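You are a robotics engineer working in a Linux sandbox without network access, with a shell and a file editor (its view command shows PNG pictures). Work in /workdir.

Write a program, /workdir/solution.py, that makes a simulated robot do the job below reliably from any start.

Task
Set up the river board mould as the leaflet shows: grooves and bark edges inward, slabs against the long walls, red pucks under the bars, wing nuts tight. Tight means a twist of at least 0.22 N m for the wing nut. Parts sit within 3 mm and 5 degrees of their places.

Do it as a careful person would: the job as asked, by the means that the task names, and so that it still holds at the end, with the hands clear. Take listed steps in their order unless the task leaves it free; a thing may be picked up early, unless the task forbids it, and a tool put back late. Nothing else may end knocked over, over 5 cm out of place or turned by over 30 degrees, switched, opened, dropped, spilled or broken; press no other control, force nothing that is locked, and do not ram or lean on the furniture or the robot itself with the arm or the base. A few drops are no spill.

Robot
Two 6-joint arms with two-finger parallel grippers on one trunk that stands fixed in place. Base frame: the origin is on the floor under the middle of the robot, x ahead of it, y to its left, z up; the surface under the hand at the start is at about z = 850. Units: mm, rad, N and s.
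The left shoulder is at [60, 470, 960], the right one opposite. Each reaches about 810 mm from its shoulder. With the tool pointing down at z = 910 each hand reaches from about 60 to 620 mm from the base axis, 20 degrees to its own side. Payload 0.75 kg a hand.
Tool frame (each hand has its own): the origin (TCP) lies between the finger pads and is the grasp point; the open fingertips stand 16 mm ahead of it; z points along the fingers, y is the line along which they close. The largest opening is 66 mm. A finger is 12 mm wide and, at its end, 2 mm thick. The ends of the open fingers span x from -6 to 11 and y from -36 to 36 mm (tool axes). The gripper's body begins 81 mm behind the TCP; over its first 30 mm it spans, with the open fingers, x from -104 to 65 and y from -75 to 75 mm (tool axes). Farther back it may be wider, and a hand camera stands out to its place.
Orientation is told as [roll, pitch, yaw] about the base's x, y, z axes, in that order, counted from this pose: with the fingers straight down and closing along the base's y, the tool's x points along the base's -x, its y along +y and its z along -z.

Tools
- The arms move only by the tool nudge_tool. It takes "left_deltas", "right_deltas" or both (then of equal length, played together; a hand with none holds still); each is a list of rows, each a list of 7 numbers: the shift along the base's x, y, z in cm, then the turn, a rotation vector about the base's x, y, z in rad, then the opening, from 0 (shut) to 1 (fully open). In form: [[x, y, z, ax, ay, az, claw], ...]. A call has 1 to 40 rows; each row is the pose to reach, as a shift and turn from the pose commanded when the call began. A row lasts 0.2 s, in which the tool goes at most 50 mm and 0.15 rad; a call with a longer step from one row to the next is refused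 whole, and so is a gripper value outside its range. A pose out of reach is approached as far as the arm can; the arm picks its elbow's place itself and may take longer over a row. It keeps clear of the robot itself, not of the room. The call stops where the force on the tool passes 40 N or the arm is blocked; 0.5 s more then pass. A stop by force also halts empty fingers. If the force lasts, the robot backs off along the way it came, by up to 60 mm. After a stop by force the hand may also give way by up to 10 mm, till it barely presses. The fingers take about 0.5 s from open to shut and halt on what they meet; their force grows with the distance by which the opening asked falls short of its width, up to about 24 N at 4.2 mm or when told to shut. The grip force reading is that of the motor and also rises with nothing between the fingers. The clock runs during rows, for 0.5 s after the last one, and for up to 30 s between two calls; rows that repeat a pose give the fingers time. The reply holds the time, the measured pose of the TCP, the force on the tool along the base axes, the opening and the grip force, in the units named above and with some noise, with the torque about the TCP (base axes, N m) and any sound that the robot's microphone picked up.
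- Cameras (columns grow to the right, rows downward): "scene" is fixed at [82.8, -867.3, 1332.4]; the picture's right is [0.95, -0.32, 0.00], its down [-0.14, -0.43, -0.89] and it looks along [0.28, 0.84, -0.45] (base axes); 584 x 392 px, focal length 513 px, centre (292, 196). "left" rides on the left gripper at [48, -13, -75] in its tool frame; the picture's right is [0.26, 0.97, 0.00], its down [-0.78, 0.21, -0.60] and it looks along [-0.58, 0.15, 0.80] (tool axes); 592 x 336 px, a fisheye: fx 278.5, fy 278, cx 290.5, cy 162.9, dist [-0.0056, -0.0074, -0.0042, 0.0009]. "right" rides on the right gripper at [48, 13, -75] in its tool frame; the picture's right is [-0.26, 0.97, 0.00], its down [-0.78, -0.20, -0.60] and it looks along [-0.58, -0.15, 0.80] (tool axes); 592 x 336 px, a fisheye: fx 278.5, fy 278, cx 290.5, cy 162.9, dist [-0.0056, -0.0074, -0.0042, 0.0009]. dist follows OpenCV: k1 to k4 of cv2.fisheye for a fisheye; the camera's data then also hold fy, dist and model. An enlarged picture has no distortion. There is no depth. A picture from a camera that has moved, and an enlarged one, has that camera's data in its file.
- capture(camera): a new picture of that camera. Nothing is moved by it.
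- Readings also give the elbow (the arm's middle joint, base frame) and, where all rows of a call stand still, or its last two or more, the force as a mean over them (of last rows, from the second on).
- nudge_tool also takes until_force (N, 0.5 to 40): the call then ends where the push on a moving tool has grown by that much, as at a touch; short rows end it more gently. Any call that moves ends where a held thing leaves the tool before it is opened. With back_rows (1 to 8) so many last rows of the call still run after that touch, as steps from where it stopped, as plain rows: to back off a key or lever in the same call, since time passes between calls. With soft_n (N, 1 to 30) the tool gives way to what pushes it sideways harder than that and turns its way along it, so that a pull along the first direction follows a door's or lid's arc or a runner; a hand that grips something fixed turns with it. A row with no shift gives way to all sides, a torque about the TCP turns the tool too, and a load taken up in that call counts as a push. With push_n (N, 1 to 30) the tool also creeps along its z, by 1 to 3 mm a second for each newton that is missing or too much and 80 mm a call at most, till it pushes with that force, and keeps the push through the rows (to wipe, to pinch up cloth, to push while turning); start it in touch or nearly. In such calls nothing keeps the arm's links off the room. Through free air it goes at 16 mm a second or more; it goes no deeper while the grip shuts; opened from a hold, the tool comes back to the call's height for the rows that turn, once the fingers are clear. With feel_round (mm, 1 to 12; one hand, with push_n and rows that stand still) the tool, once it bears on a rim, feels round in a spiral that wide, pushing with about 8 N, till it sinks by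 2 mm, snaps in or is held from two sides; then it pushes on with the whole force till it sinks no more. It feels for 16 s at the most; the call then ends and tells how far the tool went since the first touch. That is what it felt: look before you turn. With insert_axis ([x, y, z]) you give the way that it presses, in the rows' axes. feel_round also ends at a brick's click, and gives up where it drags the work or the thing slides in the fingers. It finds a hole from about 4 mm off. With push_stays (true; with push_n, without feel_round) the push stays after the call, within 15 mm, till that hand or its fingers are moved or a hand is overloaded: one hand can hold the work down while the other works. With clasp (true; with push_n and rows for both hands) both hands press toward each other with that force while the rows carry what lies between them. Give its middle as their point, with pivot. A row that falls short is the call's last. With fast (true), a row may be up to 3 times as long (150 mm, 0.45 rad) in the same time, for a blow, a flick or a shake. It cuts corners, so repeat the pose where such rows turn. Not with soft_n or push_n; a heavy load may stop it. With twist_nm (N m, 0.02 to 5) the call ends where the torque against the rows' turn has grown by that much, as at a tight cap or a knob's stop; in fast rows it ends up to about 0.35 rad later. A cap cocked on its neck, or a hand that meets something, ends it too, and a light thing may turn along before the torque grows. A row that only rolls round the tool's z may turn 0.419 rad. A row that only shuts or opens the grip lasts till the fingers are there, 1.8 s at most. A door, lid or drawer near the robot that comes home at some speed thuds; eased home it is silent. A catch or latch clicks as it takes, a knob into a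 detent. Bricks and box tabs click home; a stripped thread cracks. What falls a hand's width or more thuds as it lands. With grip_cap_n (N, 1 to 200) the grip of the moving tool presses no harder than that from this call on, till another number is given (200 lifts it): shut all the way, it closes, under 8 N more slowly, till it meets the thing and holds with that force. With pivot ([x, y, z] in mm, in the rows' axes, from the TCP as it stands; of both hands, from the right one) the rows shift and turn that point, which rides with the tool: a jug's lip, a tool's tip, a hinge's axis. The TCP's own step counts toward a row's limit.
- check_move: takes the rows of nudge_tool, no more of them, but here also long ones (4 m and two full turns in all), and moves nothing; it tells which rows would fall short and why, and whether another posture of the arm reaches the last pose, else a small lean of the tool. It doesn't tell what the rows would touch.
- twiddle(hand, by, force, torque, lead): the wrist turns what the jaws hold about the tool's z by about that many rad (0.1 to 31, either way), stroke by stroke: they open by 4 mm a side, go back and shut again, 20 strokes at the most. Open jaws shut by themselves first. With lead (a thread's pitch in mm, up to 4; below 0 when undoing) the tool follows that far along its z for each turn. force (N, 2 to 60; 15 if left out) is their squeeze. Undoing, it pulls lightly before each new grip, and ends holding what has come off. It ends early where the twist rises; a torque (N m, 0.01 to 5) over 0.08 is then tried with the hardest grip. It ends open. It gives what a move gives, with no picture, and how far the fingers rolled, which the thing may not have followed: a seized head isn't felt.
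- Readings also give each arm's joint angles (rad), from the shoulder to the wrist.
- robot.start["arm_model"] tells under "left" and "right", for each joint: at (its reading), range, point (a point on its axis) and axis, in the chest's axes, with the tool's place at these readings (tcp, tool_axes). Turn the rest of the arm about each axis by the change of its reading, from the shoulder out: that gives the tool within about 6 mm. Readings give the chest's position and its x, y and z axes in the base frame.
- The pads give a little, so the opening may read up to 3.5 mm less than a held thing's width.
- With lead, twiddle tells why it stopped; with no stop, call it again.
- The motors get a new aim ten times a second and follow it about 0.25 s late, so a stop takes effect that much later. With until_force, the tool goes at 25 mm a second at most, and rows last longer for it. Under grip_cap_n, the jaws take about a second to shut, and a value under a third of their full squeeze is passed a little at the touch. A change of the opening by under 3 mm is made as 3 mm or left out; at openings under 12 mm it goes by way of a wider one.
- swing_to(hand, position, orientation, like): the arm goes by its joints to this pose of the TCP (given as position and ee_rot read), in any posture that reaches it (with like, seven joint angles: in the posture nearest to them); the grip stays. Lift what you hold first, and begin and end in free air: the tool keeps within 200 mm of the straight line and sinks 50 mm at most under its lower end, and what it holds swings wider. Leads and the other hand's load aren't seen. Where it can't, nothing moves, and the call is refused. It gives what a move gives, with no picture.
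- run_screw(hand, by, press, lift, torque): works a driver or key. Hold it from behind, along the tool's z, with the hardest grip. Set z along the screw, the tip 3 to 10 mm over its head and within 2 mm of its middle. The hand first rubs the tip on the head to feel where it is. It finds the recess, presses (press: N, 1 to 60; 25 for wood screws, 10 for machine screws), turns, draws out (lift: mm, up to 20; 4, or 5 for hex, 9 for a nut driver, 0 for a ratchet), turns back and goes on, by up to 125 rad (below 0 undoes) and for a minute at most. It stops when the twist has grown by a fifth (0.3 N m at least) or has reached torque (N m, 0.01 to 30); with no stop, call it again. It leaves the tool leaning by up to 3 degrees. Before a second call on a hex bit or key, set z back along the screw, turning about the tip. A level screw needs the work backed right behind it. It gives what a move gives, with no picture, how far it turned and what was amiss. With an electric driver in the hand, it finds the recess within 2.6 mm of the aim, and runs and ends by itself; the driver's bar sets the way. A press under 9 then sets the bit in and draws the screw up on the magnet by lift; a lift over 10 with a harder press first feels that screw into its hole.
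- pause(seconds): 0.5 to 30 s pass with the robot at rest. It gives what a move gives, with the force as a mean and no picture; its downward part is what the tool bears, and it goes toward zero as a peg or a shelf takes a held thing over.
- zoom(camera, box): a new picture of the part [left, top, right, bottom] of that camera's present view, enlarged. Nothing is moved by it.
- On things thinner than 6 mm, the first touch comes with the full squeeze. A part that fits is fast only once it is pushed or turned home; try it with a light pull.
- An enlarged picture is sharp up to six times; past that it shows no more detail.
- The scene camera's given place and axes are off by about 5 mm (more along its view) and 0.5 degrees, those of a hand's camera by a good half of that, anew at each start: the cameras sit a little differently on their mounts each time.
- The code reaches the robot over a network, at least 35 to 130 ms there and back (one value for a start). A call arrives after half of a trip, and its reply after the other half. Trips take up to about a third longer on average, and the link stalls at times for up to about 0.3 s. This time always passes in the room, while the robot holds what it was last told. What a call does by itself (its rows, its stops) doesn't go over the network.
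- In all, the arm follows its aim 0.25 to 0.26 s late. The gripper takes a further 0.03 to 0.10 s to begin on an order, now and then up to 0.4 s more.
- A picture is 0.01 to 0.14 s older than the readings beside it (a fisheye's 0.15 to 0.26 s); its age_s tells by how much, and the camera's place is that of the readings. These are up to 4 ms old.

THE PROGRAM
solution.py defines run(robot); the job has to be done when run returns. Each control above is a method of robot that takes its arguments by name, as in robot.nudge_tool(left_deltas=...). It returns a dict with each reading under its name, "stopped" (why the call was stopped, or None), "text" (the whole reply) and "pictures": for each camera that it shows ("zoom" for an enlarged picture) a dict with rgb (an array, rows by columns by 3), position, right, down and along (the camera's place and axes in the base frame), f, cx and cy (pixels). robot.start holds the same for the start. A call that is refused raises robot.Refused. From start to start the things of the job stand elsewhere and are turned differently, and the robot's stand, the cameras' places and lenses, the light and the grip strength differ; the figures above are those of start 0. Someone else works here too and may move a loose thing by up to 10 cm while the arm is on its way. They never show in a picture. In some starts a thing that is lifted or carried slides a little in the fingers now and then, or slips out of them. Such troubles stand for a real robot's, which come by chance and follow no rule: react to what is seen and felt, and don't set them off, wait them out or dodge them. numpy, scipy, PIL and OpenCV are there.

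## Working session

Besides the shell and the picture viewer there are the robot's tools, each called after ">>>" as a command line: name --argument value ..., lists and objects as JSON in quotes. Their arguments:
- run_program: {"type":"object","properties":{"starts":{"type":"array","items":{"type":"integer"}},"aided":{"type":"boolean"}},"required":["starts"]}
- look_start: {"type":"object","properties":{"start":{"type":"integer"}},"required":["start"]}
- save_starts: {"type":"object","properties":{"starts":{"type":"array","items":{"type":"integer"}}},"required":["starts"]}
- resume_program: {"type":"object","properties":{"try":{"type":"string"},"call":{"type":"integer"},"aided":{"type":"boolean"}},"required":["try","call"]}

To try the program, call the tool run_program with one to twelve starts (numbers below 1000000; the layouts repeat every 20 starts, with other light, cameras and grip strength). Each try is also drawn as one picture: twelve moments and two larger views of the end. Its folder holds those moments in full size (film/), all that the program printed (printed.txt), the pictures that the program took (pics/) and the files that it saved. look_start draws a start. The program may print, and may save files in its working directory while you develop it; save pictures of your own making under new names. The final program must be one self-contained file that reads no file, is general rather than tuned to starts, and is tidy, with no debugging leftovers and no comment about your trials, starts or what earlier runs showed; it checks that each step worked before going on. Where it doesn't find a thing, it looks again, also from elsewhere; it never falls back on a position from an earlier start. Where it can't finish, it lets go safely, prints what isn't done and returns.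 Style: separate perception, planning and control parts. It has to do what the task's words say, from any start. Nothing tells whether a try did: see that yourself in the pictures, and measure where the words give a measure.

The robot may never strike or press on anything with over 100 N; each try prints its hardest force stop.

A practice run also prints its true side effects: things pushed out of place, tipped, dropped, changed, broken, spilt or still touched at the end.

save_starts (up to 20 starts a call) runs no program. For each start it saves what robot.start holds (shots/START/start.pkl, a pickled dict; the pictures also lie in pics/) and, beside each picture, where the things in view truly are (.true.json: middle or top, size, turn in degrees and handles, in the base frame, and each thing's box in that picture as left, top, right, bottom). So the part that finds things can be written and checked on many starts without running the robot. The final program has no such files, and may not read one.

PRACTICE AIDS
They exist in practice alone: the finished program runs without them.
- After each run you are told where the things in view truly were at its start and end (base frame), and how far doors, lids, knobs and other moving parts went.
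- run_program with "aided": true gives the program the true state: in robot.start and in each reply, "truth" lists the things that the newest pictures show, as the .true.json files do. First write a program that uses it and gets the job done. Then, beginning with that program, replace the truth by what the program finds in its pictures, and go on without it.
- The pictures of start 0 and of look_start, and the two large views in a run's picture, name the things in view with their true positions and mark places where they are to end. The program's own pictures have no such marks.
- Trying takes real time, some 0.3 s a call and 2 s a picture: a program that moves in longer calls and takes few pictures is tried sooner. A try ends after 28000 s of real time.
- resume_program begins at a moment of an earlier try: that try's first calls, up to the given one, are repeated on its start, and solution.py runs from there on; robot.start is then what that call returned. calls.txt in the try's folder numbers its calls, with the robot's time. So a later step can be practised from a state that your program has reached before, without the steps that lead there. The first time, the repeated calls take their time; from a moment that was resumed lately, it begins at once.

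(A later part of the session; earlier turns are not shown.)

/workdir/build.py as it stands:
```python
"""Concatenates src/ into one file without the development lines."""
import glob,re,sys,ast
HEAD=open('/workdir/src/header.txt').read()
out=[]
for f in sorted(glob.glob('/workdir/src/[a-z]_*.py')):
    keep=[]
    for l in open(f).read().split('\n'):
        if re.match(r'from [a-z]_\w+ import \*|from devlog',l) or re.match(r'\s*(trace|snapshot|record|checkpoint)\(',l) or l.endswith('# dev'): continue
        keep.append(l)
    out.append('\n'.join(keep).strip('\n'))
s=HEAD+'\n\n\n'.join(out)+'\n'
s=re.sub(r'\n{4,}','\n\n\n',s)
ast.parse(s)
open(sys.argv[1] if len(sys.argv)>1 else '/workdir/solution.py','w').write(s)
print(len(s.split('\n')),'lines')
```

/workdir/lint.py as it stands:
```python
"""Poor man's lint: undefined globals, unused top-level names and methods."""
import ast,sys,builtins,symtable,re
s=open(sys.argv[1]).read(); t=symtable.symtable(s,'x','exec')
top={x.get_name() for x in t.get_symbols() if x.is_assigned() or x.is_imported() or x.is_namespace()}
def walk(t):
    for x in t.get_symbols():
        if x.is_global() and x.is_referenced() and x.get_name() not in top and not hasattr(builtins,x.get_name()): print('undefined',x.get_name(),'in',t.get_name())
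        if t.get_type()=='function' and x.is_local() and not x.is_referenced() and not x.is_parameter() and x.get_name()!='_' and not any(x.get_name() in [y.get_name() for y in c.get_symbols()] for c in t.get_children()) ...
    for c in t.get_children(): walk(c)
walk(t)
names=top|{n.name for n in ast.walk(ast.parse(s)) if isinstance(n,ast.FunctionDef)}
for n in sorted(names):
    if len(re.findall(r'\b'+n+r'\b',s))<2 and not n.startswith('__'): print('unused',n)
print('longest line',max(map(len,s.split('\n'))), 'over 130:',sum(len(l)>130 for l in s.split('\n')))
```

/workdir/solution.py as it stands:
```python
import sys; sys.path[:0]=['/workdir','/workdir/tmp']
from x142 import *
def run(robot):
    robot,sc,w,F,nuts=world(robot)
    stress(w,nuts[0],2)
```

```bash
cd /workdir && python3 build.py && python3 lint.py solution.py | grep -v "unused local"; awk 'length>130' solution.py; cp solution.py tmp/built_063.py; rm -rf tmp/src_ctx17a; cp -r src tmp/src_ctx17a; wc solution.py; ls runs/056_start134 | head -20; cat tmp/verify.py; for s in 132 133 134 135 136 137 138 139 140 141 142 143; do echo "== $s"; cat runs/056_start$s/printed.txt | cut -c1-160; done
```

```text
3164 lines
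longest line 130 over 130: 0
  3163  19196 160999 solution.py
calls.txt
film
film.png
pics
printed.txt
solution.py
import sys,re,numpy as np
# paste-free check: reads the 'truly, at the end' lines from a file
for blk in open(sys.argv[1]).read().strip().split('\n'):
    st,rest=blk.split('|',1)
    items=[(m[1].strip(),np.array([float(m[2]),float(m[3]),float(m[4])]),float(m[5])) for m in re.finditer(r'([a-z ]+) middle \[(\S+), (\S+), (\S+)\], turned (\S+)',rest)]
    W=[i for i in items if i[0]=='long mould wall']; W.sort(key=lambda i:i[1][0])
    c=(W[0][1]+W[1][1])/2; y=W[1][1]-W[0][1]; y[2]=0; y/=np.linalg.norm(y); x=np.array([y[1],-y[0],0]); yaw=np.degrees(np.arctan2(x[1],x[0]))
    want={'long mould wall':(0,87.5,20),'end wall':(150,0,20),'clamp bar':(80,0,48),'pressure puck':(80,53.5,32),'wide washer':(80,87.5,57),'walnut slab':(0,47.7,12),'ash slab':(0,47.3,12),'wing nut':(80,87.5,68)}
    worst={}
    for n,p,t in items:
        l=np.array([(p-c)@x,(p-c)@y,p[2]-879]); e=np.linalg.norm(np.abs(l)-want[n]); worst[n.split()[-1]+n[0]]=max(worst.get(n.split()[-1]+n[0],0),e)
    print(st,{k:round(v,1) for k,v in worst.items()},'walls',[round((w[2]-yaw+90)%360-90) for w in W])
== 132
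Setback in step 4: lost sight of the walnut slab
Setback in step 6: lost sight of the bar
The mould is set up.
== 133
Setback in step 8: lost sight of the wing nut
The mould is set up.
== 134
Setback in step 2: stopped in row 6 (right hand): the force on the tool passed its limit at 40 N (the readings are from after the stop); the commanded pose is n
Setback in step 2: stopped in row 10 (right hand): the arm was blocked; the commanded pose is now the measured one
Setback in step 3: lost sight of the end wall
The mould is set up.
== 135
Setback in step 3: lost sight of the end wall
Setback in step 3: found no way in
Setback in step 6: lost sight of the bar
Setback in step 8: stopped in row 1 (left hand): the held thing left the tool; the commanded pose is now the measured one
The mould is set up.
== 136
Setback in step 4: lost sight of the walnut slab
The mould is set up.
== 137
Setback in step 4: lost sight of the ash slab
The mould is set up.
== 138
Setback in step 2: stopped in row 6 (right hand): the force on the tool passed its limit at 40 N (the readings are from after the stop); the commanded pose is n
Setback in step 3: lost sight of the end wall
Setback in step 3: the part does not go down
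Setback in step 3: lost sight of the end wall
The mould is set up.
== 139
Setback in step 8: lost sight of the wing nut
The mould is set up.
== 140
Setback in step 3: lost sight of the end wall
Setback in step 3: lost sight of the end wall
Setback in step 3: lost sight of the end wall
The mould is set up.
== 141
Setback in step 2: lost sight of the long wall
Setback in step 2: lost sight of the long wall
Setback in step 5: lost sight of the puck
The mould is set up.
== 142
Setback in step 3: found no way in
Setback in step 4: lost sight of the walnut slab
Setback in step 8: lost sight of the wing nut
Setback in step 8: stopped in row 17 (left hand): the force on the tool passed its limit at 40 N (the readings are from after the stop); the commanded pose is n
Setback in step 8: stopped in row 12 (left hand): the arm was blocked (hand on something outside); the commanded pose is now the measured one
Setback in step 8: stopped in row 8 (left hand): the arm was blocked (hand on something outside); the commanded pose is now the measured one
Setback in step 8: stopped in row 9 (left hand): the arm was blocked (hand on something outside); the commanded pose is now the measured one
Setback in step 8: stopped in row 8 (left hand): the arm was blocked (hand on something outside); the commanded pose is now the measured one
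Stopped: the mould was not found again
Not done: wing nut not tight.
== 143
Setback in step 2: stopped in row 8 (left hand): the held thing left the tool; the commanded pose is now the measured one
Setback in step 5: lost sight of the puck
The mould is set up.
```

>>> run_program --starts '[144,145,146,147,148,149,150,151,152,153,154,155]'

```text
start 144: the program ran to its end; ended at 1810 s after 912 calls; force stops 0; side effects: none; picture: runs/063_start144/film.png
truly, at the start (base frame, mm): long mould wall middle [527.0, 10.0, 882.0], turned -96.0 degrees; end wall middle [429.0, 420.0, 882.0], turned 97.0 degrees; clamp bar middle [390.0, -199.0, 870.0], turned -96.0 degrees; long mould wall middle [586.0, 4.0, 882.0], turned 84.0 degrees; end wall middle [578.0, 549.0, 860.0], turned 111.0 degrees; clamp bar middle [384.0, -259.0, 870.0], turned -96.0 degrees; walnut slab middle [455.0, 250.0, 874.0], turned 174.0 degrees; ash slab middle [465.0, 341.0, 874.0], turned 174.0 degrees; pressure puck middle [283.0, -309.0, 869.0], turned -96.0 degrees; wide washer middle [278.0, -361.0, 871.0], turned -96.0 degrees; pressure puck middle [353.0, -316.0, 869.0], turned -96.0 degrees; wide washer middle [347.0, -368.0, 871.0], turned -96.0 degrees; pressure puck middle [432.0, -326.0, 869.0], turned 169.0 degrees; wide washer middle [417.0, -375.0, 871.0], turned -96.0 degrees; pressure puck middle [529.0, -353.0, 869.0], turned 47.0 degrees; wing nut middle [271.0, -424.0, 872.0], turned -96.0 degrees
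truly, at the end (base frame, mm): long mould wall middle [289.0, 36.0, 899.0], turned -96.0 degrees; end wall middle [393.0, 176.0, 899.0], turned -96.0 degrees; clamp bar middle [370.0, -53.0, 927.0], turned -96.0 degrees; long mould wall middle [465.0, 18.0, 899.0], turned 84.0 degrees; end wall middle [360.0, -123.0, 899.0], turned 84.0 degrees; clamp bar middle [386.0, 104.0, 927.0], turned -96.0 degrees; walnut slab middle [329.0, 32.0, 891.0], turned -96.0 degrees; ash slab middle [424.0, 21.0, 891.0], turned 84.0 degrees; pressure puck middle [315.0, -48.0, 911.0], turned 62.0 degrees; wide washer middle [456.0, -63.0, 936.0], turned 103.0 degrees; pressure puck middle [422.0, -60.0, 911.0], turned 48.0 degrees; wide washer middle [282.0, -45.0, 936.0], turned 132.0 degrees; pressure puck middle [439.0, 100.0, 911.0], turned 28.0 degrees; wide washer middle [298.0, 115.0, 936.0], turned 48.0 degrees; pressure puck middle [332.0, 111.0, 911.0], turned 77.0 degrees; wing nut middle [456.0, -63.0, 947.0], turned 32.0 degrees
Setback in step 4: stopped in row 15 (left hand): the held thing left the tool; the commanded pose is now the measured one
Setback in step 4: lost sight of the walnut slab
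The mould is set up.

start 145: the program ran to its end; ended at 2366 s after 1285 calls; force stops 0; side effects: none; picture: runs/063_start145/film.png
truly, at the start (base frame, mm): long mould wall middle [577.0, 60.0, 882.0], turned -96.0 degrees; end wall middle [483.0, 477.0, 882.0], turned -96.0 degrees; clamp bar middle [440.0, -149.0, 870.0], turned -96.0 degrees; long mould wall middle [636.0, 54.0, 882.0], turned 84.0 degrees; end wall middle [583.0, 543.0, 882.0], turned -73.0 degrees; clamp bar middle [434.0, -209.0, 870.0], turned -96.0 degrees; walnut slab middle [505.0, 300.0, 874.0], turned 174.0 degrees; ash slab middle [515.0, 391.0, 874.0], turned 174.0 degrees; pressure puck middle [333.0, -259.0, 869.0], turned -96.0 degrees; wide washer middle [328.0, -311.0, 871.0], turned -96.0 degrees; pressure puck middle [403.0, -266.0, 869.0], turned -96.0 degrees; wide washer middle [397.0, -318.0, 871.0], turned -96.0 degrees; pressure puck middle [472.0, -273.0, 869.0], turned -96.0 degrees; wide washer middle [467.0, -325.0, 871.0], turned -96.0 degrees; pressure puck middle [568.0, -359.0, 869.0], turned 144.0 degrees; wide washer middle [537.0, -333.0, 871.0], turned -96.0 degrees
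truly, at the end (base frame, mm): long mould wall middle [342.0, 85.0, 899.0], turned -95.0 degrees; end wall middle [444.0, 227.0, 899.0], turned 85.0 degrees; clamp bar middle [423.0, -3.0, 927.0], turned -95.0 degrees; long mould wall middle [518.0, 70.0, 899.0], turned 85.0 degrees; end wall middle [415.0, -72.0, 899.0], turned 85.0 degrees; clamp bar middle [437.0, 157.0, 927.0], turned -95.0 degrees; walnut slab middle [382.0, 83.0, 891.0], turned -95.0 degrees; ash slab middle [477.0, 72.0, 891.0], turned 85.0 degrees; pressure puck middle [475.0, -8.0, 911.0], turned -76.0 degrees; wide washer middle [510.0, -10.0, 936.0], turned 93.0 degrees; pressure puck middle [369.0, 2.0, 911.0], turned 25.0 degrees; wide washer middle [335.0, 5.0, 936.0], turned 166.0 degrees; pressure puck middle [489.0, 153.0, 911.0], turned -172.0 degrees; wide washer middle [524.0, 148.0, 936.0], turned 29.0 degrees; pressure puck middle [382.0, 163.0, 911.0], turned -160.0 degrees; wide washer middle [350.0, 164.0, 936.0], turned 17.0 degrees
Setback in step 3: found no way in
Setback in step 3: lost sight of the end wall
The mould is set up.

start 146: the program ran to its end; ended at 1796 s after 945 calls; force stops 0; side effects: none; picture: runs/063_start146/film.png
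truly, at the start (base frame, mm): long mould wall middle [527.0, 60.0, 882.0], turned -96.0 degrees; end wall middle [433.0, 477.0, 882.0], turned -96.0 degrees; clamp bar middle [390.0, -149.0, 870.0], turned -96.0 degrees; long mould wall middle [586.0, 54.0, 882.0], turned 84.0 degrees; end wall middle [479.0, 610.0, 860.0], turned -94.0 degrees; clamp bar middle [384.0, -209.0, 870.0], turned -96.0 degrees; walnut slab middle [455.0, 300.0, 874.0], turned 174.0 degrees; ash slab middle [465.0, 391.0, 874.0], turned 174.0 degrees; pressure puck middle [283.0, -259.0, 869.0], turned -96.0 degrees; wide washer middle [278.0, -311.0, 871.0], turned -96.0 degrees; pressure puck middle [353.0, -266.0, 869.0], turned -96.0 degrees; wide washer middle [347.0, -318.0, 871.0], turned -96.0 degrees; pressure puck middle [422.0, -273.0, 869.0], turned -96.0 degrees; wide washer middle [417.0, -325.0, 871.0], turned -96.0 degrees; pressure puck middle [534.0, -277.0, 869.0], turned -113.0 degrees; wide washer middle [487.0, -333.0, 871.0], turned -96.0 degrees
truly, at the end (base frame, mm): long mould wall middle [290.0, 86.0, 899.0], turned -96.0 degrees; end wall middle [392.0, 227.0, 899.0], turned -96.0 degrees; clamp bar middle [371.0, -2.0, 927.0], turned -96.0 degrees; long mould wall middle [466.0, 68.0, 899.0], turned 84.0 degrees; end wall middle [365.0, -73.0, 899.0], turned -96.0 degrees; clamp bar middle [385.0, 157.0, 927.0], turned 84.0 degrees; walnut slab middle [330.0, 83.0, 891.0], turned -96.0 degrees; ash slab middle [425.0, 71.0, 891.0], turned 84.0 degrees; pressure puck middle [424.0, -7.0, 911.0], turned 16.0 degrees; wide washer middle [457.0, -12.0, 936.0], turned 80.0 degrees; pressure puck middle [316.0, 4.0, 911.0], turned 105.0 degrees; wide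 washer middle [283.0, 6.0, 936.0], turned -164.0 degrees; pressure puck middle [332.0, 162.0, 911.0], turned 143.0 degrees; wide washer middle [299.0, 164.0, 936.0], turned 7.0 degrees; pressure puck middle [438.0, 152.0, 911.0], turned 47.0 degrees; wide washer middle [473.0, 147.0, 936.0], turned -150.0 degrees
The mould is set up.

start 147: the program ran to its end; ended at 1783 s after 917 calls; force stops 0; side effects: none; picture: runs/063_start147/film.png
truly, at the start (base frame, mm): long mould wall middle [577.0, -40.0, 882.0], turned -96.0 degrees; end wall middle [483.0, 377.0, 882.0], turned -96.0 degrees; clamp bar middle [440.0, -249.0, 870.0], turned -96.0 degrees; long mould wall middle [622.0, -30.0, 882.0], turned 89.0 degrees; end wall middle [591.0, 509.0, 870.0], turned -115.0 degrees; clamp bar middle [434.0, -309.0, 870.0], turned -96.0 degrees; walnut slab middle [505.0, 200.0, 874.0], turned 174.0 degrees; ash slab middle [515.0, 291.0, 874.0], turned 174.0 degrees; pressure puck middle [333.0, -359.0, 869.0], turned -96.0 degrees; wide washer middle [328.0, -411.0, 871.0], turned -96.0 degrees; pressure puck middle [403.0, -366.0, 869.0], turned -96.0 degrees; wide washer middle [397.0, -419.0, 871.0], turned -96.0 degrees; pressure puck middle [489.0, -386.0, 869.0], turned 83.0 degrees; wide washer middle [467.0, -426.0, 871.0], turned -96.0 degrees; pressure puck middle [565.0, -385.0, 869.0], turned 56.0 degrees; wide washer middle [537.0, -433.0, 871.0], turned -96.0 degrees
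truly, at the end (base frame, mm): long mould wall middle [340.0, -14.0, 899.0], turned -96.0 degrees; end wall middle [442.0, 127.0, 899.0], turned 84.0 degrees; clamp bar middle [421.0, -103.0, 927.0], turned -96.0 degrees; long mould wall middle [516.0, -32.0, 899.0], turned 84.0 degrees; end wall middle [414.0, -173.0, 899.0], turned 84.0 degrees; clamp bar middle [437.0, 55.0, 927.0], turned 84.0 degrees; walnut slab middle [380.0, -20.0, 891.0], turned -96.0 degrees; ash slab middle [475.0, -27.0, 891.0], turned 84.0 degrees; pressure puck middle [367.0, -99.0, 911.0], turned -102.0 degrees; wide washer middle [507.0, -112.0, 936.0], turned 116.0 degrees; pressure puck middle [473.0, -109.0, 911.0], turned 43.0 degrees; wide washer middle [332.0, -95.0, 936.0], turned 66.0 degrees; pressure puck middle [489.0, 50.0, 911.0], turned 164.0 degrees; wide washer middle [349.0, 65.0, 936.0], turned -30.0 degrees; pressure puck middle [381.0, 61.0, 911.0], turned 111.0 degrees; wide washer middle [523.0, 46.0, 936.0], turned 0.0 degrees
Setback in step 4: lost sight of the walnut slab
The mould is set up.

start 148: the program ran to its end; ended at 2044 s after 1052 calls; force stops 0; side effects: none; picture: runs/063_start148/film.png
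truly, at the start (base frame, mm): long mould wall middle [577.0, 60.0, 882.0], turned -96.0 degrees; end wall middle [417.0, 480.0, 882.0], turned 82.0 degrees; clamp bar middle [440.0, -149.0, 870.0], turned -96.0 degrees; long mould wall middle [636.0, 54.0, 882.0], turned 84.0 degrees; end wall middle [564.0, 553.0, 882.0], turned 81.0 degrees; clamp bar middle [434.0, -209.0, 870.0], turned -96.0 degrees; walnut slab middle [505.0, 300.0, 874.0], turned 174.0 degrees; ash slab middle [515.0, 391.0, 874.0], turned 174.0 degrees; pressure puck middle [333.0, -259.0, 869.0], turned -96.0 degrees; wide washer middle [328.0, -311.0, 871.0], turned -96.0 degrees; pressure puck middle [403.0, -266.0, 869.0], turned -96.0 degrees; wide washer middle [397.0, -319.0, 871.0], turned -96.0 degrees; pressure puck middle [472.0, -273.0, 869.0], turned -96.0 degrees; wide washer middle [467.0, -326.0, 871.0], turned -96.0 degrees; pressure puck middle [587.0, -253.0, 869.0], turned -71.0 degrees; wide washer middle [537.0, -333.0, 871.0], turned -96.0 degrees
truly, at the end (base frame, mm): long mould wall middle [337.0, 85.0, 899.0], turned -96.0 degrees; end wall middle [442.0, 225.0, 899.0], turned 84.0 degrees; clamp bar middle [417.0, -4.0, 927.0], turned -96.0 degrees; long mould wall middle [513.0, 67.0, 899.0], turned 84.0 degrees; end wall middle [408.0, -73.0, 899.0], turned 84.0 degrees; clamp bar middle [435.0, 155.0, 927.0], turned 84.0 degrees; walnut slab middle [378.0, 80.0, 891.0], turned -96.0 degrees; ash slab middle [472.0, 70.0, 891.0], turned 84.0 degrees; pressure puck middle [469.0, -10.0, 911.0], turned 62.0 degrees; wide washer middle [504.0, -12.0, 936.0], turned 26.0 degrees; pressure puck middle [363.0, 0.0, 911.0], turned 48.0 degrees; wide washer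 middle [330.0, 5.0, 936.0], turned 153.0 degrees; pressure puck middle [379.0, 160.0, 911.0], turned 138.0 degrees; wide washer middle [347.0, 165.0, 936.0], turned 31.0 degrees; pressure puck middle [487.0, 151.0, 911.0], turned 146.0 degrees; wing nut middle [504.0, -13.0, 947.0], turned -8.0 degrees
Setback in step 8: stopped in row 1 (left hand): the held thing left the tool; the commanded pose is now the measured one
Setback in step 8: stopped in row 1 (left hand): the held thing left the tool; the commanded pose is now the measured one
The mould is set up.

start 149: the program ran to its end; ended at 599 s after 270 calls; force stops 0; side effects: none; picture: runs/063_start149/film.png
truly, at the start (base frame, mm): long mould wall middle [527.0, 10.0, 882.0], turned -96.0 degrees; end wall middle [433.0, 427.0, 882.0], turned -96.0 degrees; clamp bar middle [390.0, -199.0, 870.0], turned -96.0 degrees; long mould wall middle [586.0, 4.0, 882.0], turned 84.0 degrees; end wall middle [518.0, 471.0, 882.0], turned -96.0 degrees; clamp bar middle [384.0, -259.0, 870.0], turned -96.0 degrees; walnut slab middle [455.0, 250.0, 874.0], turned 174.0 degrees; ash slab middle [465.0, 341.0, 874.0], turned 174.0 degrees; pressure puck middle [283.0, -309.0, 869.0], turned -96.0 degrees; wide washer middle [278.0, -361.0, 871.0], turned -96.0 degrees; pressure puck middle [353.0, -316.0, 869.0], turned -96.0 degrees; wide washer middle [347.0, -368.0, 871.0], turned -96.0 degrees; pressure puck middle [422.0, -323.0, 869.0], turned -96.0 degrees; wide washer middle [417.0, -376.0, 871.0], turned -96.0 degrees; pressure puck middle [540.0, -405.0, 869.0], turned 64.0 degrees; wide washer middle [487.0, -383.0, 871.0], turned -96.0 degrees
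truly, at the end (base frame, mm): long mould wall middle [291.0, 34.0, 899.0], turned -95.0 degrees; end wall middle [429.0, 398.0, 872.0], turned -6.0 degrees; clamp bar middle [390.0, -199.0, 870.0], turned -96.0 degrees; long mould wall middle [466.0, 19.0, 899.0], turned 84.0 degrees; end wall middle [395.0, 176.0, 899.0], turned 85.0 degrees; clamp bar middle [384.0, -259.0, 870.0], turned -96.0 degrees; walnut slab middle [456.0, 250.0, 874.0], turned 174.0 degrees; ash slab middle [465.0, 341.0, 874.0], turned 174.0 degrees; pressure puck middle [283.0, -309.0, 869.0], turned -96.0 degrees; wide washer middle [278.0, -361.0, 871.0], turned -96.0 degrees; pressure puck middle [353.0, -316.0, 869.0], turned -96.0 degrees; wide washer middle [347.0, -368.0, 871.0], turned -96.0 degrees; pressure puck middle [422.0, -323.0, 869.0], turned -96.0 degrees; wide washer middle [417.0, -375.0, 871.0], turned -96.0 degrees; pressure puck middle [540.0, -405.0, 869.0], turned 64.0 degrees; wide washer middle [487.0, -383.0, 871.0], turned -96.0 degrees
Setback in step 2: lost sight of the long wall
Setback in step 3: stopped in row 4 (left hand): the held thing left the tool; the commanded pose is now the measured one
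Setback in step 3: lost sight of the end wall
Setback in step 3: lost sight of the end wall
Setback in step 3: lost sight of the end wall
Setback in step 3: lost sight of the end wall
Setback in step 3: lost sight of the end wall
Setback in step 3: lost sight of the end wall
Setback in step 3: lost sight of the end wall
Setback in step 3: lost sight of the end wall
Setback in step 3: lost sight of the end wall
Setback in step 3: lost sight of the end wall
Setback in step 3: lost sight of the end wall
Setback in step 3: lost sight of the end wall
Setback in step 3: lost sight of the end wall
Setback in step 3: lost sight of the end wall
Stopped: the end wall would not go in place
Not done: ash slab not in its place; bar not in its place; end wall not in its place; puck not in its place; walnut slab not in its place; washer not in its place; wing nut not in its place.

start 150: the program ran to its end; ended at 1897 s after 1006 calls; force stops 0; side effects: none; picture: runs/063_start150/film.png
truly, at the start (base frame, mm): long mould wall middle [577.0, 10.0, 882.0], turned -96.0 degrees; end wall middle [483.0, 427.0, 882.0], turned -96.0 degrees; clamp bar middle [440.0, -199.0, 870.0], turned -96.0 degrees; long mould wall middle [636.0, 4.0, 882.0], turned 84.0 degrees; end wall middle [598.0, 559.0, 877.0], turned 22.0 degrees; clamp bar middle [434.0, -259.0, 870.0], turned -96.0 degrees; walnut slab middle [505.0, 250.0, 874.0], turned 174.0 degrees; ash slab middle [515.0, 341.0, 874.0], turned 174.0 degrees; pressure puck middle [333.0, -309.0, 869.0], turned -96.0 degrees; wide washer middle [328.0, -361.0, 871.0], turned -96.0 degrees; pressure puck middle [403.0, -316.0, 869.0], turned -96.0 degrees; wide washer middle [397.0, -368.0, 871.0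], turned -96.0 degrees; pressure puck middle [472.0, -323.0, 869.0], turned -96.0 degrees; wide washer middle [467.0, -375.0, 871.0], turned -96.0 degrees; pressure puck middle [565.0, -344.0, 869.0], turned 29.0 degrees; wide washer middle [537.0, -383.0, 871.0], turned -96.0 degrees
truly, at the end (base frame, mm): long mould wall middle [340.0, 36.0, 899.0], turned -96.0 degrees; end wall middle [442.0, 177.0, 899.0], turned 84.0 degrees; clamp bar middle [420.0, -53.0, 927.0], turned -96.0 degrees; long mould wall middle [516.0, 18.0, 899.0], turned 84.0 degrees; end wall middle [414.0, -123.0, 899.0], turned -96.0 degrees; clamp bar middle [437.0, 105.0, 927.0], turned -96.0 degrees; walnut slab middle [380.0, 31.0, 891.0], turned -96.0 degrees; ash slab middle [475.0, 22.0, 891.0], turned 84.0 degrees; pressure puck middle [471.0, -57.0, 911.0], turned -26.0 degrees; wide washer middle [506.0, -63.0, 936.0], turned 133.0 degrees; pressure puck middle [366.0, -48.0, 911.0], turned 22.0 degrees; wide washer middle [332.0, -45.0, 936.0], turned -106.0 degrees; pressure puck middle [489.0, 100.0, 911.0], turned 74.0 degrees; wide washer middle [348.0, 115.0, 936.0], turned -3.0 degrees; pressure puck middle [381.0, 113.0, 911.0], turned 142.0 degrees; wide washer middle [523.0, 97.0, 936.0], turned 13.0 degrees
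Setback in step 6: lost sight of the bar
The mould is set up.

start 151: the program ran to its end; ended at 2021 s after 1036 calls; force stops 0; side effects: none; picture: runs/063_start151/film.png
truly, at the start (base frame, mm): long mould wall middle [577.0, 10.0, 882.0], turned -96.0 degrees; end wall middle [483.0, 427.0, 882.0], turned -96.0 degrees; clamp bar middle [440.0, -199.0, 870.0], turned -96.0 degrees; long mould wall middle [636.0, 4.0, 882.0], turned 84.0 degrees; end wall middle [581.0, 541.0, 870.0], turned 94.0 degrees; clamp bar middle [434.0, -259.0, 870.0], turned -96.0 degrees; walnut slab middle [505.0, 250.0, 874.0], turned 174.0 degrees; ash slab middle [515.0, 341.0, 874.0], turned 174.0 degrees; pressure puck middle [333.0, -309.0, 869.0], turned -96.0 degrees; wide washer middle [328.0, -361.0, 871.0], turned -96.0 degrees; pressure puck middle [403.0, -316.0, 869.0], turned -96.0 degrees; wide washer middle [397.0, -368.0, 871.0], turned -96.0 degrees; pressure puck middle [440.0, -319.0, 869.0], turned 114.0 degrees; wide washer middle [467.0, -375.0, 871.0], turned -96.0 degrees; pressure puck middle [601.0, -373.0, 869.0], turned -35.0 degrees; wide washer middle [537.0, -383.0, 871.0], turned -96.0 degrees
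truly, at the end (base frame, mm): long mould wall middle [340.0, 35.0, 899.0], turned -96.0 degrees; end wall middle [443.0, 175.0, 899.0], turned 84.0 degrees; clamp bar middle [421.0, -53.0, 927.0], turned -96.0 degrees; long mould wall middle [516.0, 16.0, 899.0], turned 84.0 degrees; end wall middle [414.0, -124.0, 899.0], turned 84.0 degrees; clamp bar middle [437.0, 104.0, 927.0], turned -96.0 degrees; walnut slab middle [381.0, 32.0, 891.0], turned -96.0 degrees; ash slab middle [475.0, 19.0, 891.0], turned 84.0 degrees; pressure puck middle [384.0, 112.0, 911.0], turned -88.0 degrees; wide washer middle [507.0, -63.0, 936.0], turned 151.0 degrees; pressure puck middle [367.0, -49.0, 911.0], turned -137.0 degrees; wide washer middle [333.0, -45.0, 936.0], turned 109.0 degrees; pressure puck middle [472.0, -60.0, 911.0], turned -70.0 degrees; wide washer middle [350.0, 114.0, 936.0], turned -168.0 degrees; pressure puck middle [488.0, 100.0, 911.0], turned -112.0 degrees; wing nut middle [507.0, -63.0, 947.0], turned -22.0 degrees
Setback in step 5: lost sight of the puck
The mould is set up.

start 152: the program ran to its end; ended at 1826 s after 779 calls; force stops 0; side effects: none; picture: runs/063_start152/film.png
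truly, at the start (base frame, mm): long mould wall middle [526.0, 10.0, 882.0], turned -96.0 degrees; end wall middle [433.0, 427.0, 882.0], turned -96.0 degrees; clamp bar middle [390.0, -199.0, 870.0], turned -96.0 degrees; long mould wall middle [570.0, -31.0, 882.0], turned -88.0 degrees; end wall middle [508.0, 548.0, 877.0], turned 42.0 degrees; clamp bar middle [384.0, -259.0, 870.0], turned -96.0 degrees; walnut slab middle [455.0, 250.0, 874.0], turned 174.0 degrees; ash slab middle [465.0, 341.0, 874.0], turned 174.0 degrees; pressure puck middle [283.0, -309.0, 869.0], turned -96.0 degrees; wide washer middle [278.0, -361.0, 871.0], turned -96.0 degrees; pressure puck middle [353.0, -316.0, 869.0], turned -96.0 degrees; wide washer middle [347.0, -368.0, 871.0], turned -96.0 degrees; pressure puck middle [422.0, -323.0, 869.0], turned -96.0 degrees; wide washer middle [417.0, -375.0, 871.0], turned -96.0 degrees; pressure puck middle [536.0, -351.0, 869.0], turned 102.0 degrees; wide washer middle [487.0, -383.0, 871.0], turned -96.0 degrees
truly, at the end (base frame, mm): long mould wall middle [289.0, 35.0, 899.0], turned -96.0 degrees; end wall middle [393.0, 175.0, 899.0], turned 84.0 degrees; clamp bar middle [370.0, -53.0, 927.0], turned -96.0 degrees; long mould wall middle [464.0, 16.0, 899.0], turned 84.0 degrees; end wall middle [360.0, -124.0, 899.0], turned 84.0 degrees; clamp bar middle [386.0, 105.0, 927.0], turned -96.0 degrees; walnut slab middle [329.0, 32.0, 891.0], turned -96.0 degrees; ash slab middle [423.0, 19.0, 891.0], turned 83.0 degrees; pressure puck middle [315.0, -49.0, 911.0], turned 79.0 degrees; wide washer middle [456.0, -62.0, 936.0], turned 139.0 degrees; pressure puck middle [421.0, -61.0, 911.0], turned 60.0 degrees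; wide washer middle [282.0, -45.0, 936.0], turned -178.0 degrees; pressure puck middle [438.0, 101.0, 911.0], turned 138.0 degrees; wide washer middle [298.0, 115.0, 936.0], turned 51.0 degrees; pressure puck middle [331.0, 112.0, 911.0], turned -144.0 degrees; wing nut middle [271.0, -424.0, 872.0], turned -96.0 degrees
Setback in step 2: lost sight of the long wall
Setback in step 2: stopped in row 1 (right hand): the held thing left the tool; the commanded pose is now the measured one
Setback in step 7: lost sight of the washer
Setback in step 7: stopped in row 14 (right hand): the held thing left the tool; the commanded pose is now the measured one
Setback in step 7: lost sight of the washer
Setback in step 7: lost sight of the washer
Setback in step 7: lost sight of the washer
Setback in step 7: lost sight of the washer
Setback in step 7: lost sight of the washer
Setback in step 7: lost sight of the washer
Setback in step 7: lost sight of the washer
Setback in step 7: lost sight of the washer
Setback in step 7: lost sight of the washer
Setback in step 7: lost sight of the washer
Setback in step 7: lost sight of the washer
Setback in step 7: lost sight of the washer
Setback in step 7: lost sight of the washer
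Stopped: the washer would not go in place
Not done: washer not in its place; wing nut not in its place.

start 153: the program ran to its end; ended at 1743 s after 936 calls; force stops 0; side effects: none; picture: runs/063_start153/film.png
truly, at the start (base frame, mm): long mould wall middle [527.0, 10.0, 882.0], turned -96.0 degrees; end wall middle [463.0, 415.0, 882.0], turned 95.0 degrees; clamp bar middle [390.0, -199.0, 870.0], turned -96.0 degrees; long mould wall middle [586.0, 4.0, 882.0], turned 84.0 degrees; end wall middle [554.0, 529.0, 879.0], turned -155.0 degrees; clamp bar middle [384.0, -259.0, 870.0], turned -96.0 degrees; walnut slab middle [455.0, 250.0, 874.0], turned 174.0 degrees; ash slab middle [465.0, 341.0, 874.0], turned 174.0 degrees; pressure puck middle [283.0, -309.0, 869.0], turned -96.0 degrees; wide washer middle [278.0, -361.0, 871.0], turned -96.0 degrees; pressure puck middle [346.0, -322.0, 869.0], turned 161.0 degrees; wide washer middle [347.0, -368.0, 871.0], turned -96.0 degrees; pressure puck middle [422.0, -323.0, 869.0], turned -96.0 degrees; wide washer middle [417.0, -376.0, 871.0], turned -96.0 degrees; pressure puck middle [551.0, -303.0, 869.0], turned 58.0 degrees; wide washer middle [487.0, -383.0, 871.0], turned -96.0 degrees
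truly, at the end (base frame, mm): long mould wall middle [290.0, 36.0, 899.0], turned -96.0 degrees; end wall middle [393.0, 176.0, 899.0], turned 84.0 degrees; clamp bar middle [369.0, -54.0, 927.0], turned 84.0 degrees; long mould wall middle [465.0, 17.0, 899.0], turned 84.0 degrees; end wall middle [361.0, -123.0, 899.0], turned 84.0 degrees; clamp bar middle [386.0, 105.0, 927.0], turned 84.0 degrees; walnut slab middle [330.0, 33.0, 891.0], turned -96.0 degrees; ash slab middle [425.0, 20.0, 891.0], turned 84.0 degrees; pressure puck middle [317.0, -48.0, 911.0], turned -102.0 degrees; wide washer middle [457.0, -63.0, 936.0], turned 132.0 degrees; pressure puck middle [422.0, -60.0, 911.0], turned -51.0 degrees; wide washer middle [283.0, -45.0, 936.0], turned -96.0 degrees; pressure puck middle [440.0, 99.0, 911.0], turned 79.0 degrees; wide washer middle [299.0, 114.0, 936.0], turned -59.0 degrees; pressure puck middle [333.0, 112.0, 911.0], turned -68.0 degrees; wide washer middle [472.0, 96.0, 936.0], turned 2.0 degrees
The mould is set up.

start 154: the program ran to its end; ended at 1766 s after 904 calls; force stops 0; side effects: none; picture: runs/063_start154/film.png
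truly, at the start (base frame, mm): long mould wall middle [508.0, -3.0, 882.0], turned 89.0 degrees; end wall middle [433.0, 427.0, 882.0], turned -96.0 degrees; clamp bar middle [390.0, -199.0, 870.0], turned -96.0 degrees; long mould wall middle [586.0, 4.0, 882.0], turned 84.0 degrees; end wall middle [489.0, 499.0, 882.0], turned 102.0 degrees; clamp bar middle [384.0, -259.0, 870.0], turned -96.0 degrees; walnut slab middle [455.0, 250.0, 874.0], turned 174.0 degrees; ash slab middle [465.0, 341.0, 874.0], turned 174.0 degrees; pressure puck middle [283.0, -309.0, 869.0], turned -96.0 degrees; wide washer middle [278.0, -361.0, 871.0], turned -96.0 degrees; pressure puck middle [353.0, -316.0, 869.0], turned -96.0 degrees; wide washer middle [347.0, -368.0, 871.0], turned -96.0 degrees; pressure puck middle [422.0, -323.0, 869.0], turned -96.0 degrees; wide washer middle [417.0, -376.0, 871.0], turned -96.0 degrees; pressure puck middle [514.0, -373.0, 869.0], turned -42.0 degrees; wide washer middle [487.0, -383.0, 871.0], turned -96.0 degrees
truly, at the end (base frame, mm): long mould wall middle [465.0, 17.0, 899.0], turned 84.0 degrees; end wall middle [391.0, 176.0, 899.0], turned -96.0 degrees; clamp bar middle [370.0, -53.0, 927.0], turned -96.0 degrees; long mould wall middle [290.0, 36.0, 899.0], turned -96.0 degrees; end wall middle [362.0, -123.0, 899.0], turned -96.0 degrees; clamp bar middle [386.0, 105.0, 927.0], turned -96.0 degrees; walnut slab middle [330.0, 33.0, 891.0], turned -96.0 degrees; ash slab middle [425.0, 20.0, 891.0], turned 84.0 degrees; pressure puck middle [422.0, -60.0, 911.0], turned -71.0 degrees; wide washer middle [457.0, -63.0, 936.0], turned 35.0 degrees; pressure puck middle [318.0, -48.0, 911.0], turned -146.0 degrees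; wide washer middle [283.0, -45.0, 936.0], turned -44.0 degrees; pressure puck middle [439.0, 101.0, 911.0], turned 59.0 degrees; wide washer middle [299.0, 114.0, 936.0], turned 64.0 degrees; pressure puck middle [331.0, 112.0, 911.0], turned 42.0 degrees; wide washer middle [472.0, 96.0, 936.0], turned -17.0 degrees
Setback in step 3: lost sight of the end wall
Setback in step 8: stopped in row 1 (right hand): the held thing left the tool; the commanded pose is now the measured one
The mould is set up.

start 155: the program ran to its end; ended at 1802 s after 960 calls; force stops 0; side effects: none; picture: runs/063_start155/film.png
truly, at the start (base frame, mm): long mould wall middle [527.0, 60.0, 882.0], turned -96.0 degrees; end wall middle [433.0, 477.0, 882.0], turned -96.0 degrees; clamp bar middle [390.0, -149.0, 870.0], turned -96.0 degrees; long mould wall middle [586.0, 54.0, 882.0], turned 84.0 degrees; end wall middle [509.0, 617.0, 870.0], turned 90.0 degrees; clamp bar middle [384.0, -209.0, 870.0], turned -96.0 degrees; walnut slab middle [455.0, 300.0, 874.0], turned 174.0 degrees; ash slab middle [465.0, 391.0, 874.0], turned 174.0 degrees; pressure puck middle [283.0, -259.0, 869.0], turned -96.0 degrees; wide washer middle [278.0, -311.0, 871.0], turned -96.0 degrees; pressure puck middle [353.0, -266.0, 869.0], turned -96.0 degrees; wide washer middle [347.0, -318.0, 871.0], turned -96.0 degrees; pressure puck middle [422.0, -273.0, 869.0], turned -96.0 degrees; wide washer middle [417.0, -325.0, 871.0], turned -96.0 degrees; pressure puck middle [514.0, -266.0, 869.0], turned 3.0 degrees; wide washer middle [487.0, -333.0, 871.0], turned -96.0 degrees
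truly, at the end (base frame, mm): long mould wall middle [290.0, 86.0, 899.0], turned -96.0 degrees; end wall middle [392.0, 226.0, 899.0], turned 84.0 degrees; clamp bar middle [370.0, -3.0, 927.0], turned -96.0 degrees; long mould wall middle [466.0, 68.0, 899.0], turned 84.0 degrees; end wall middle [363.0, -73.0, 899.0], turned 84.0 degrees; clamp bar middle [385.0, 156.0, 927.0], turned 84.0 degrees; walnut slab middle [330.0, 81.0, 891.0], turned -96.0 degrees; ash slab middle [425.0, 71.0, 891.0], turned 84.0 degrees; pressure puck middle [422.0, -8.0, 911.0], turned 79.0 degrees; wide washer middle [457.0, -12.0, 936.0], turned 121.0 degrees; pressure puck middle [315.0, 1.0, 911.0], turned 78.0 degrees; wide washer middle [282.0, 5.0, 936.0], turned 103.0 degrees; pressure puck middle [438.0, 151.0, 911.0], turned -100.0 degrees; wide washer middle [299.0, 164.0, 936.0], turned 53.0 degrees; pressure puck middle [332.0, 160.0, 911.0], turned 16.0 degrees; wide washer middle [473.0, 147.0, 936.0], turned 87.0 degrees
Setback in step 5: lost sight of the puck
Setback in step 7: lost sight of the washer
The mould is set up.
```

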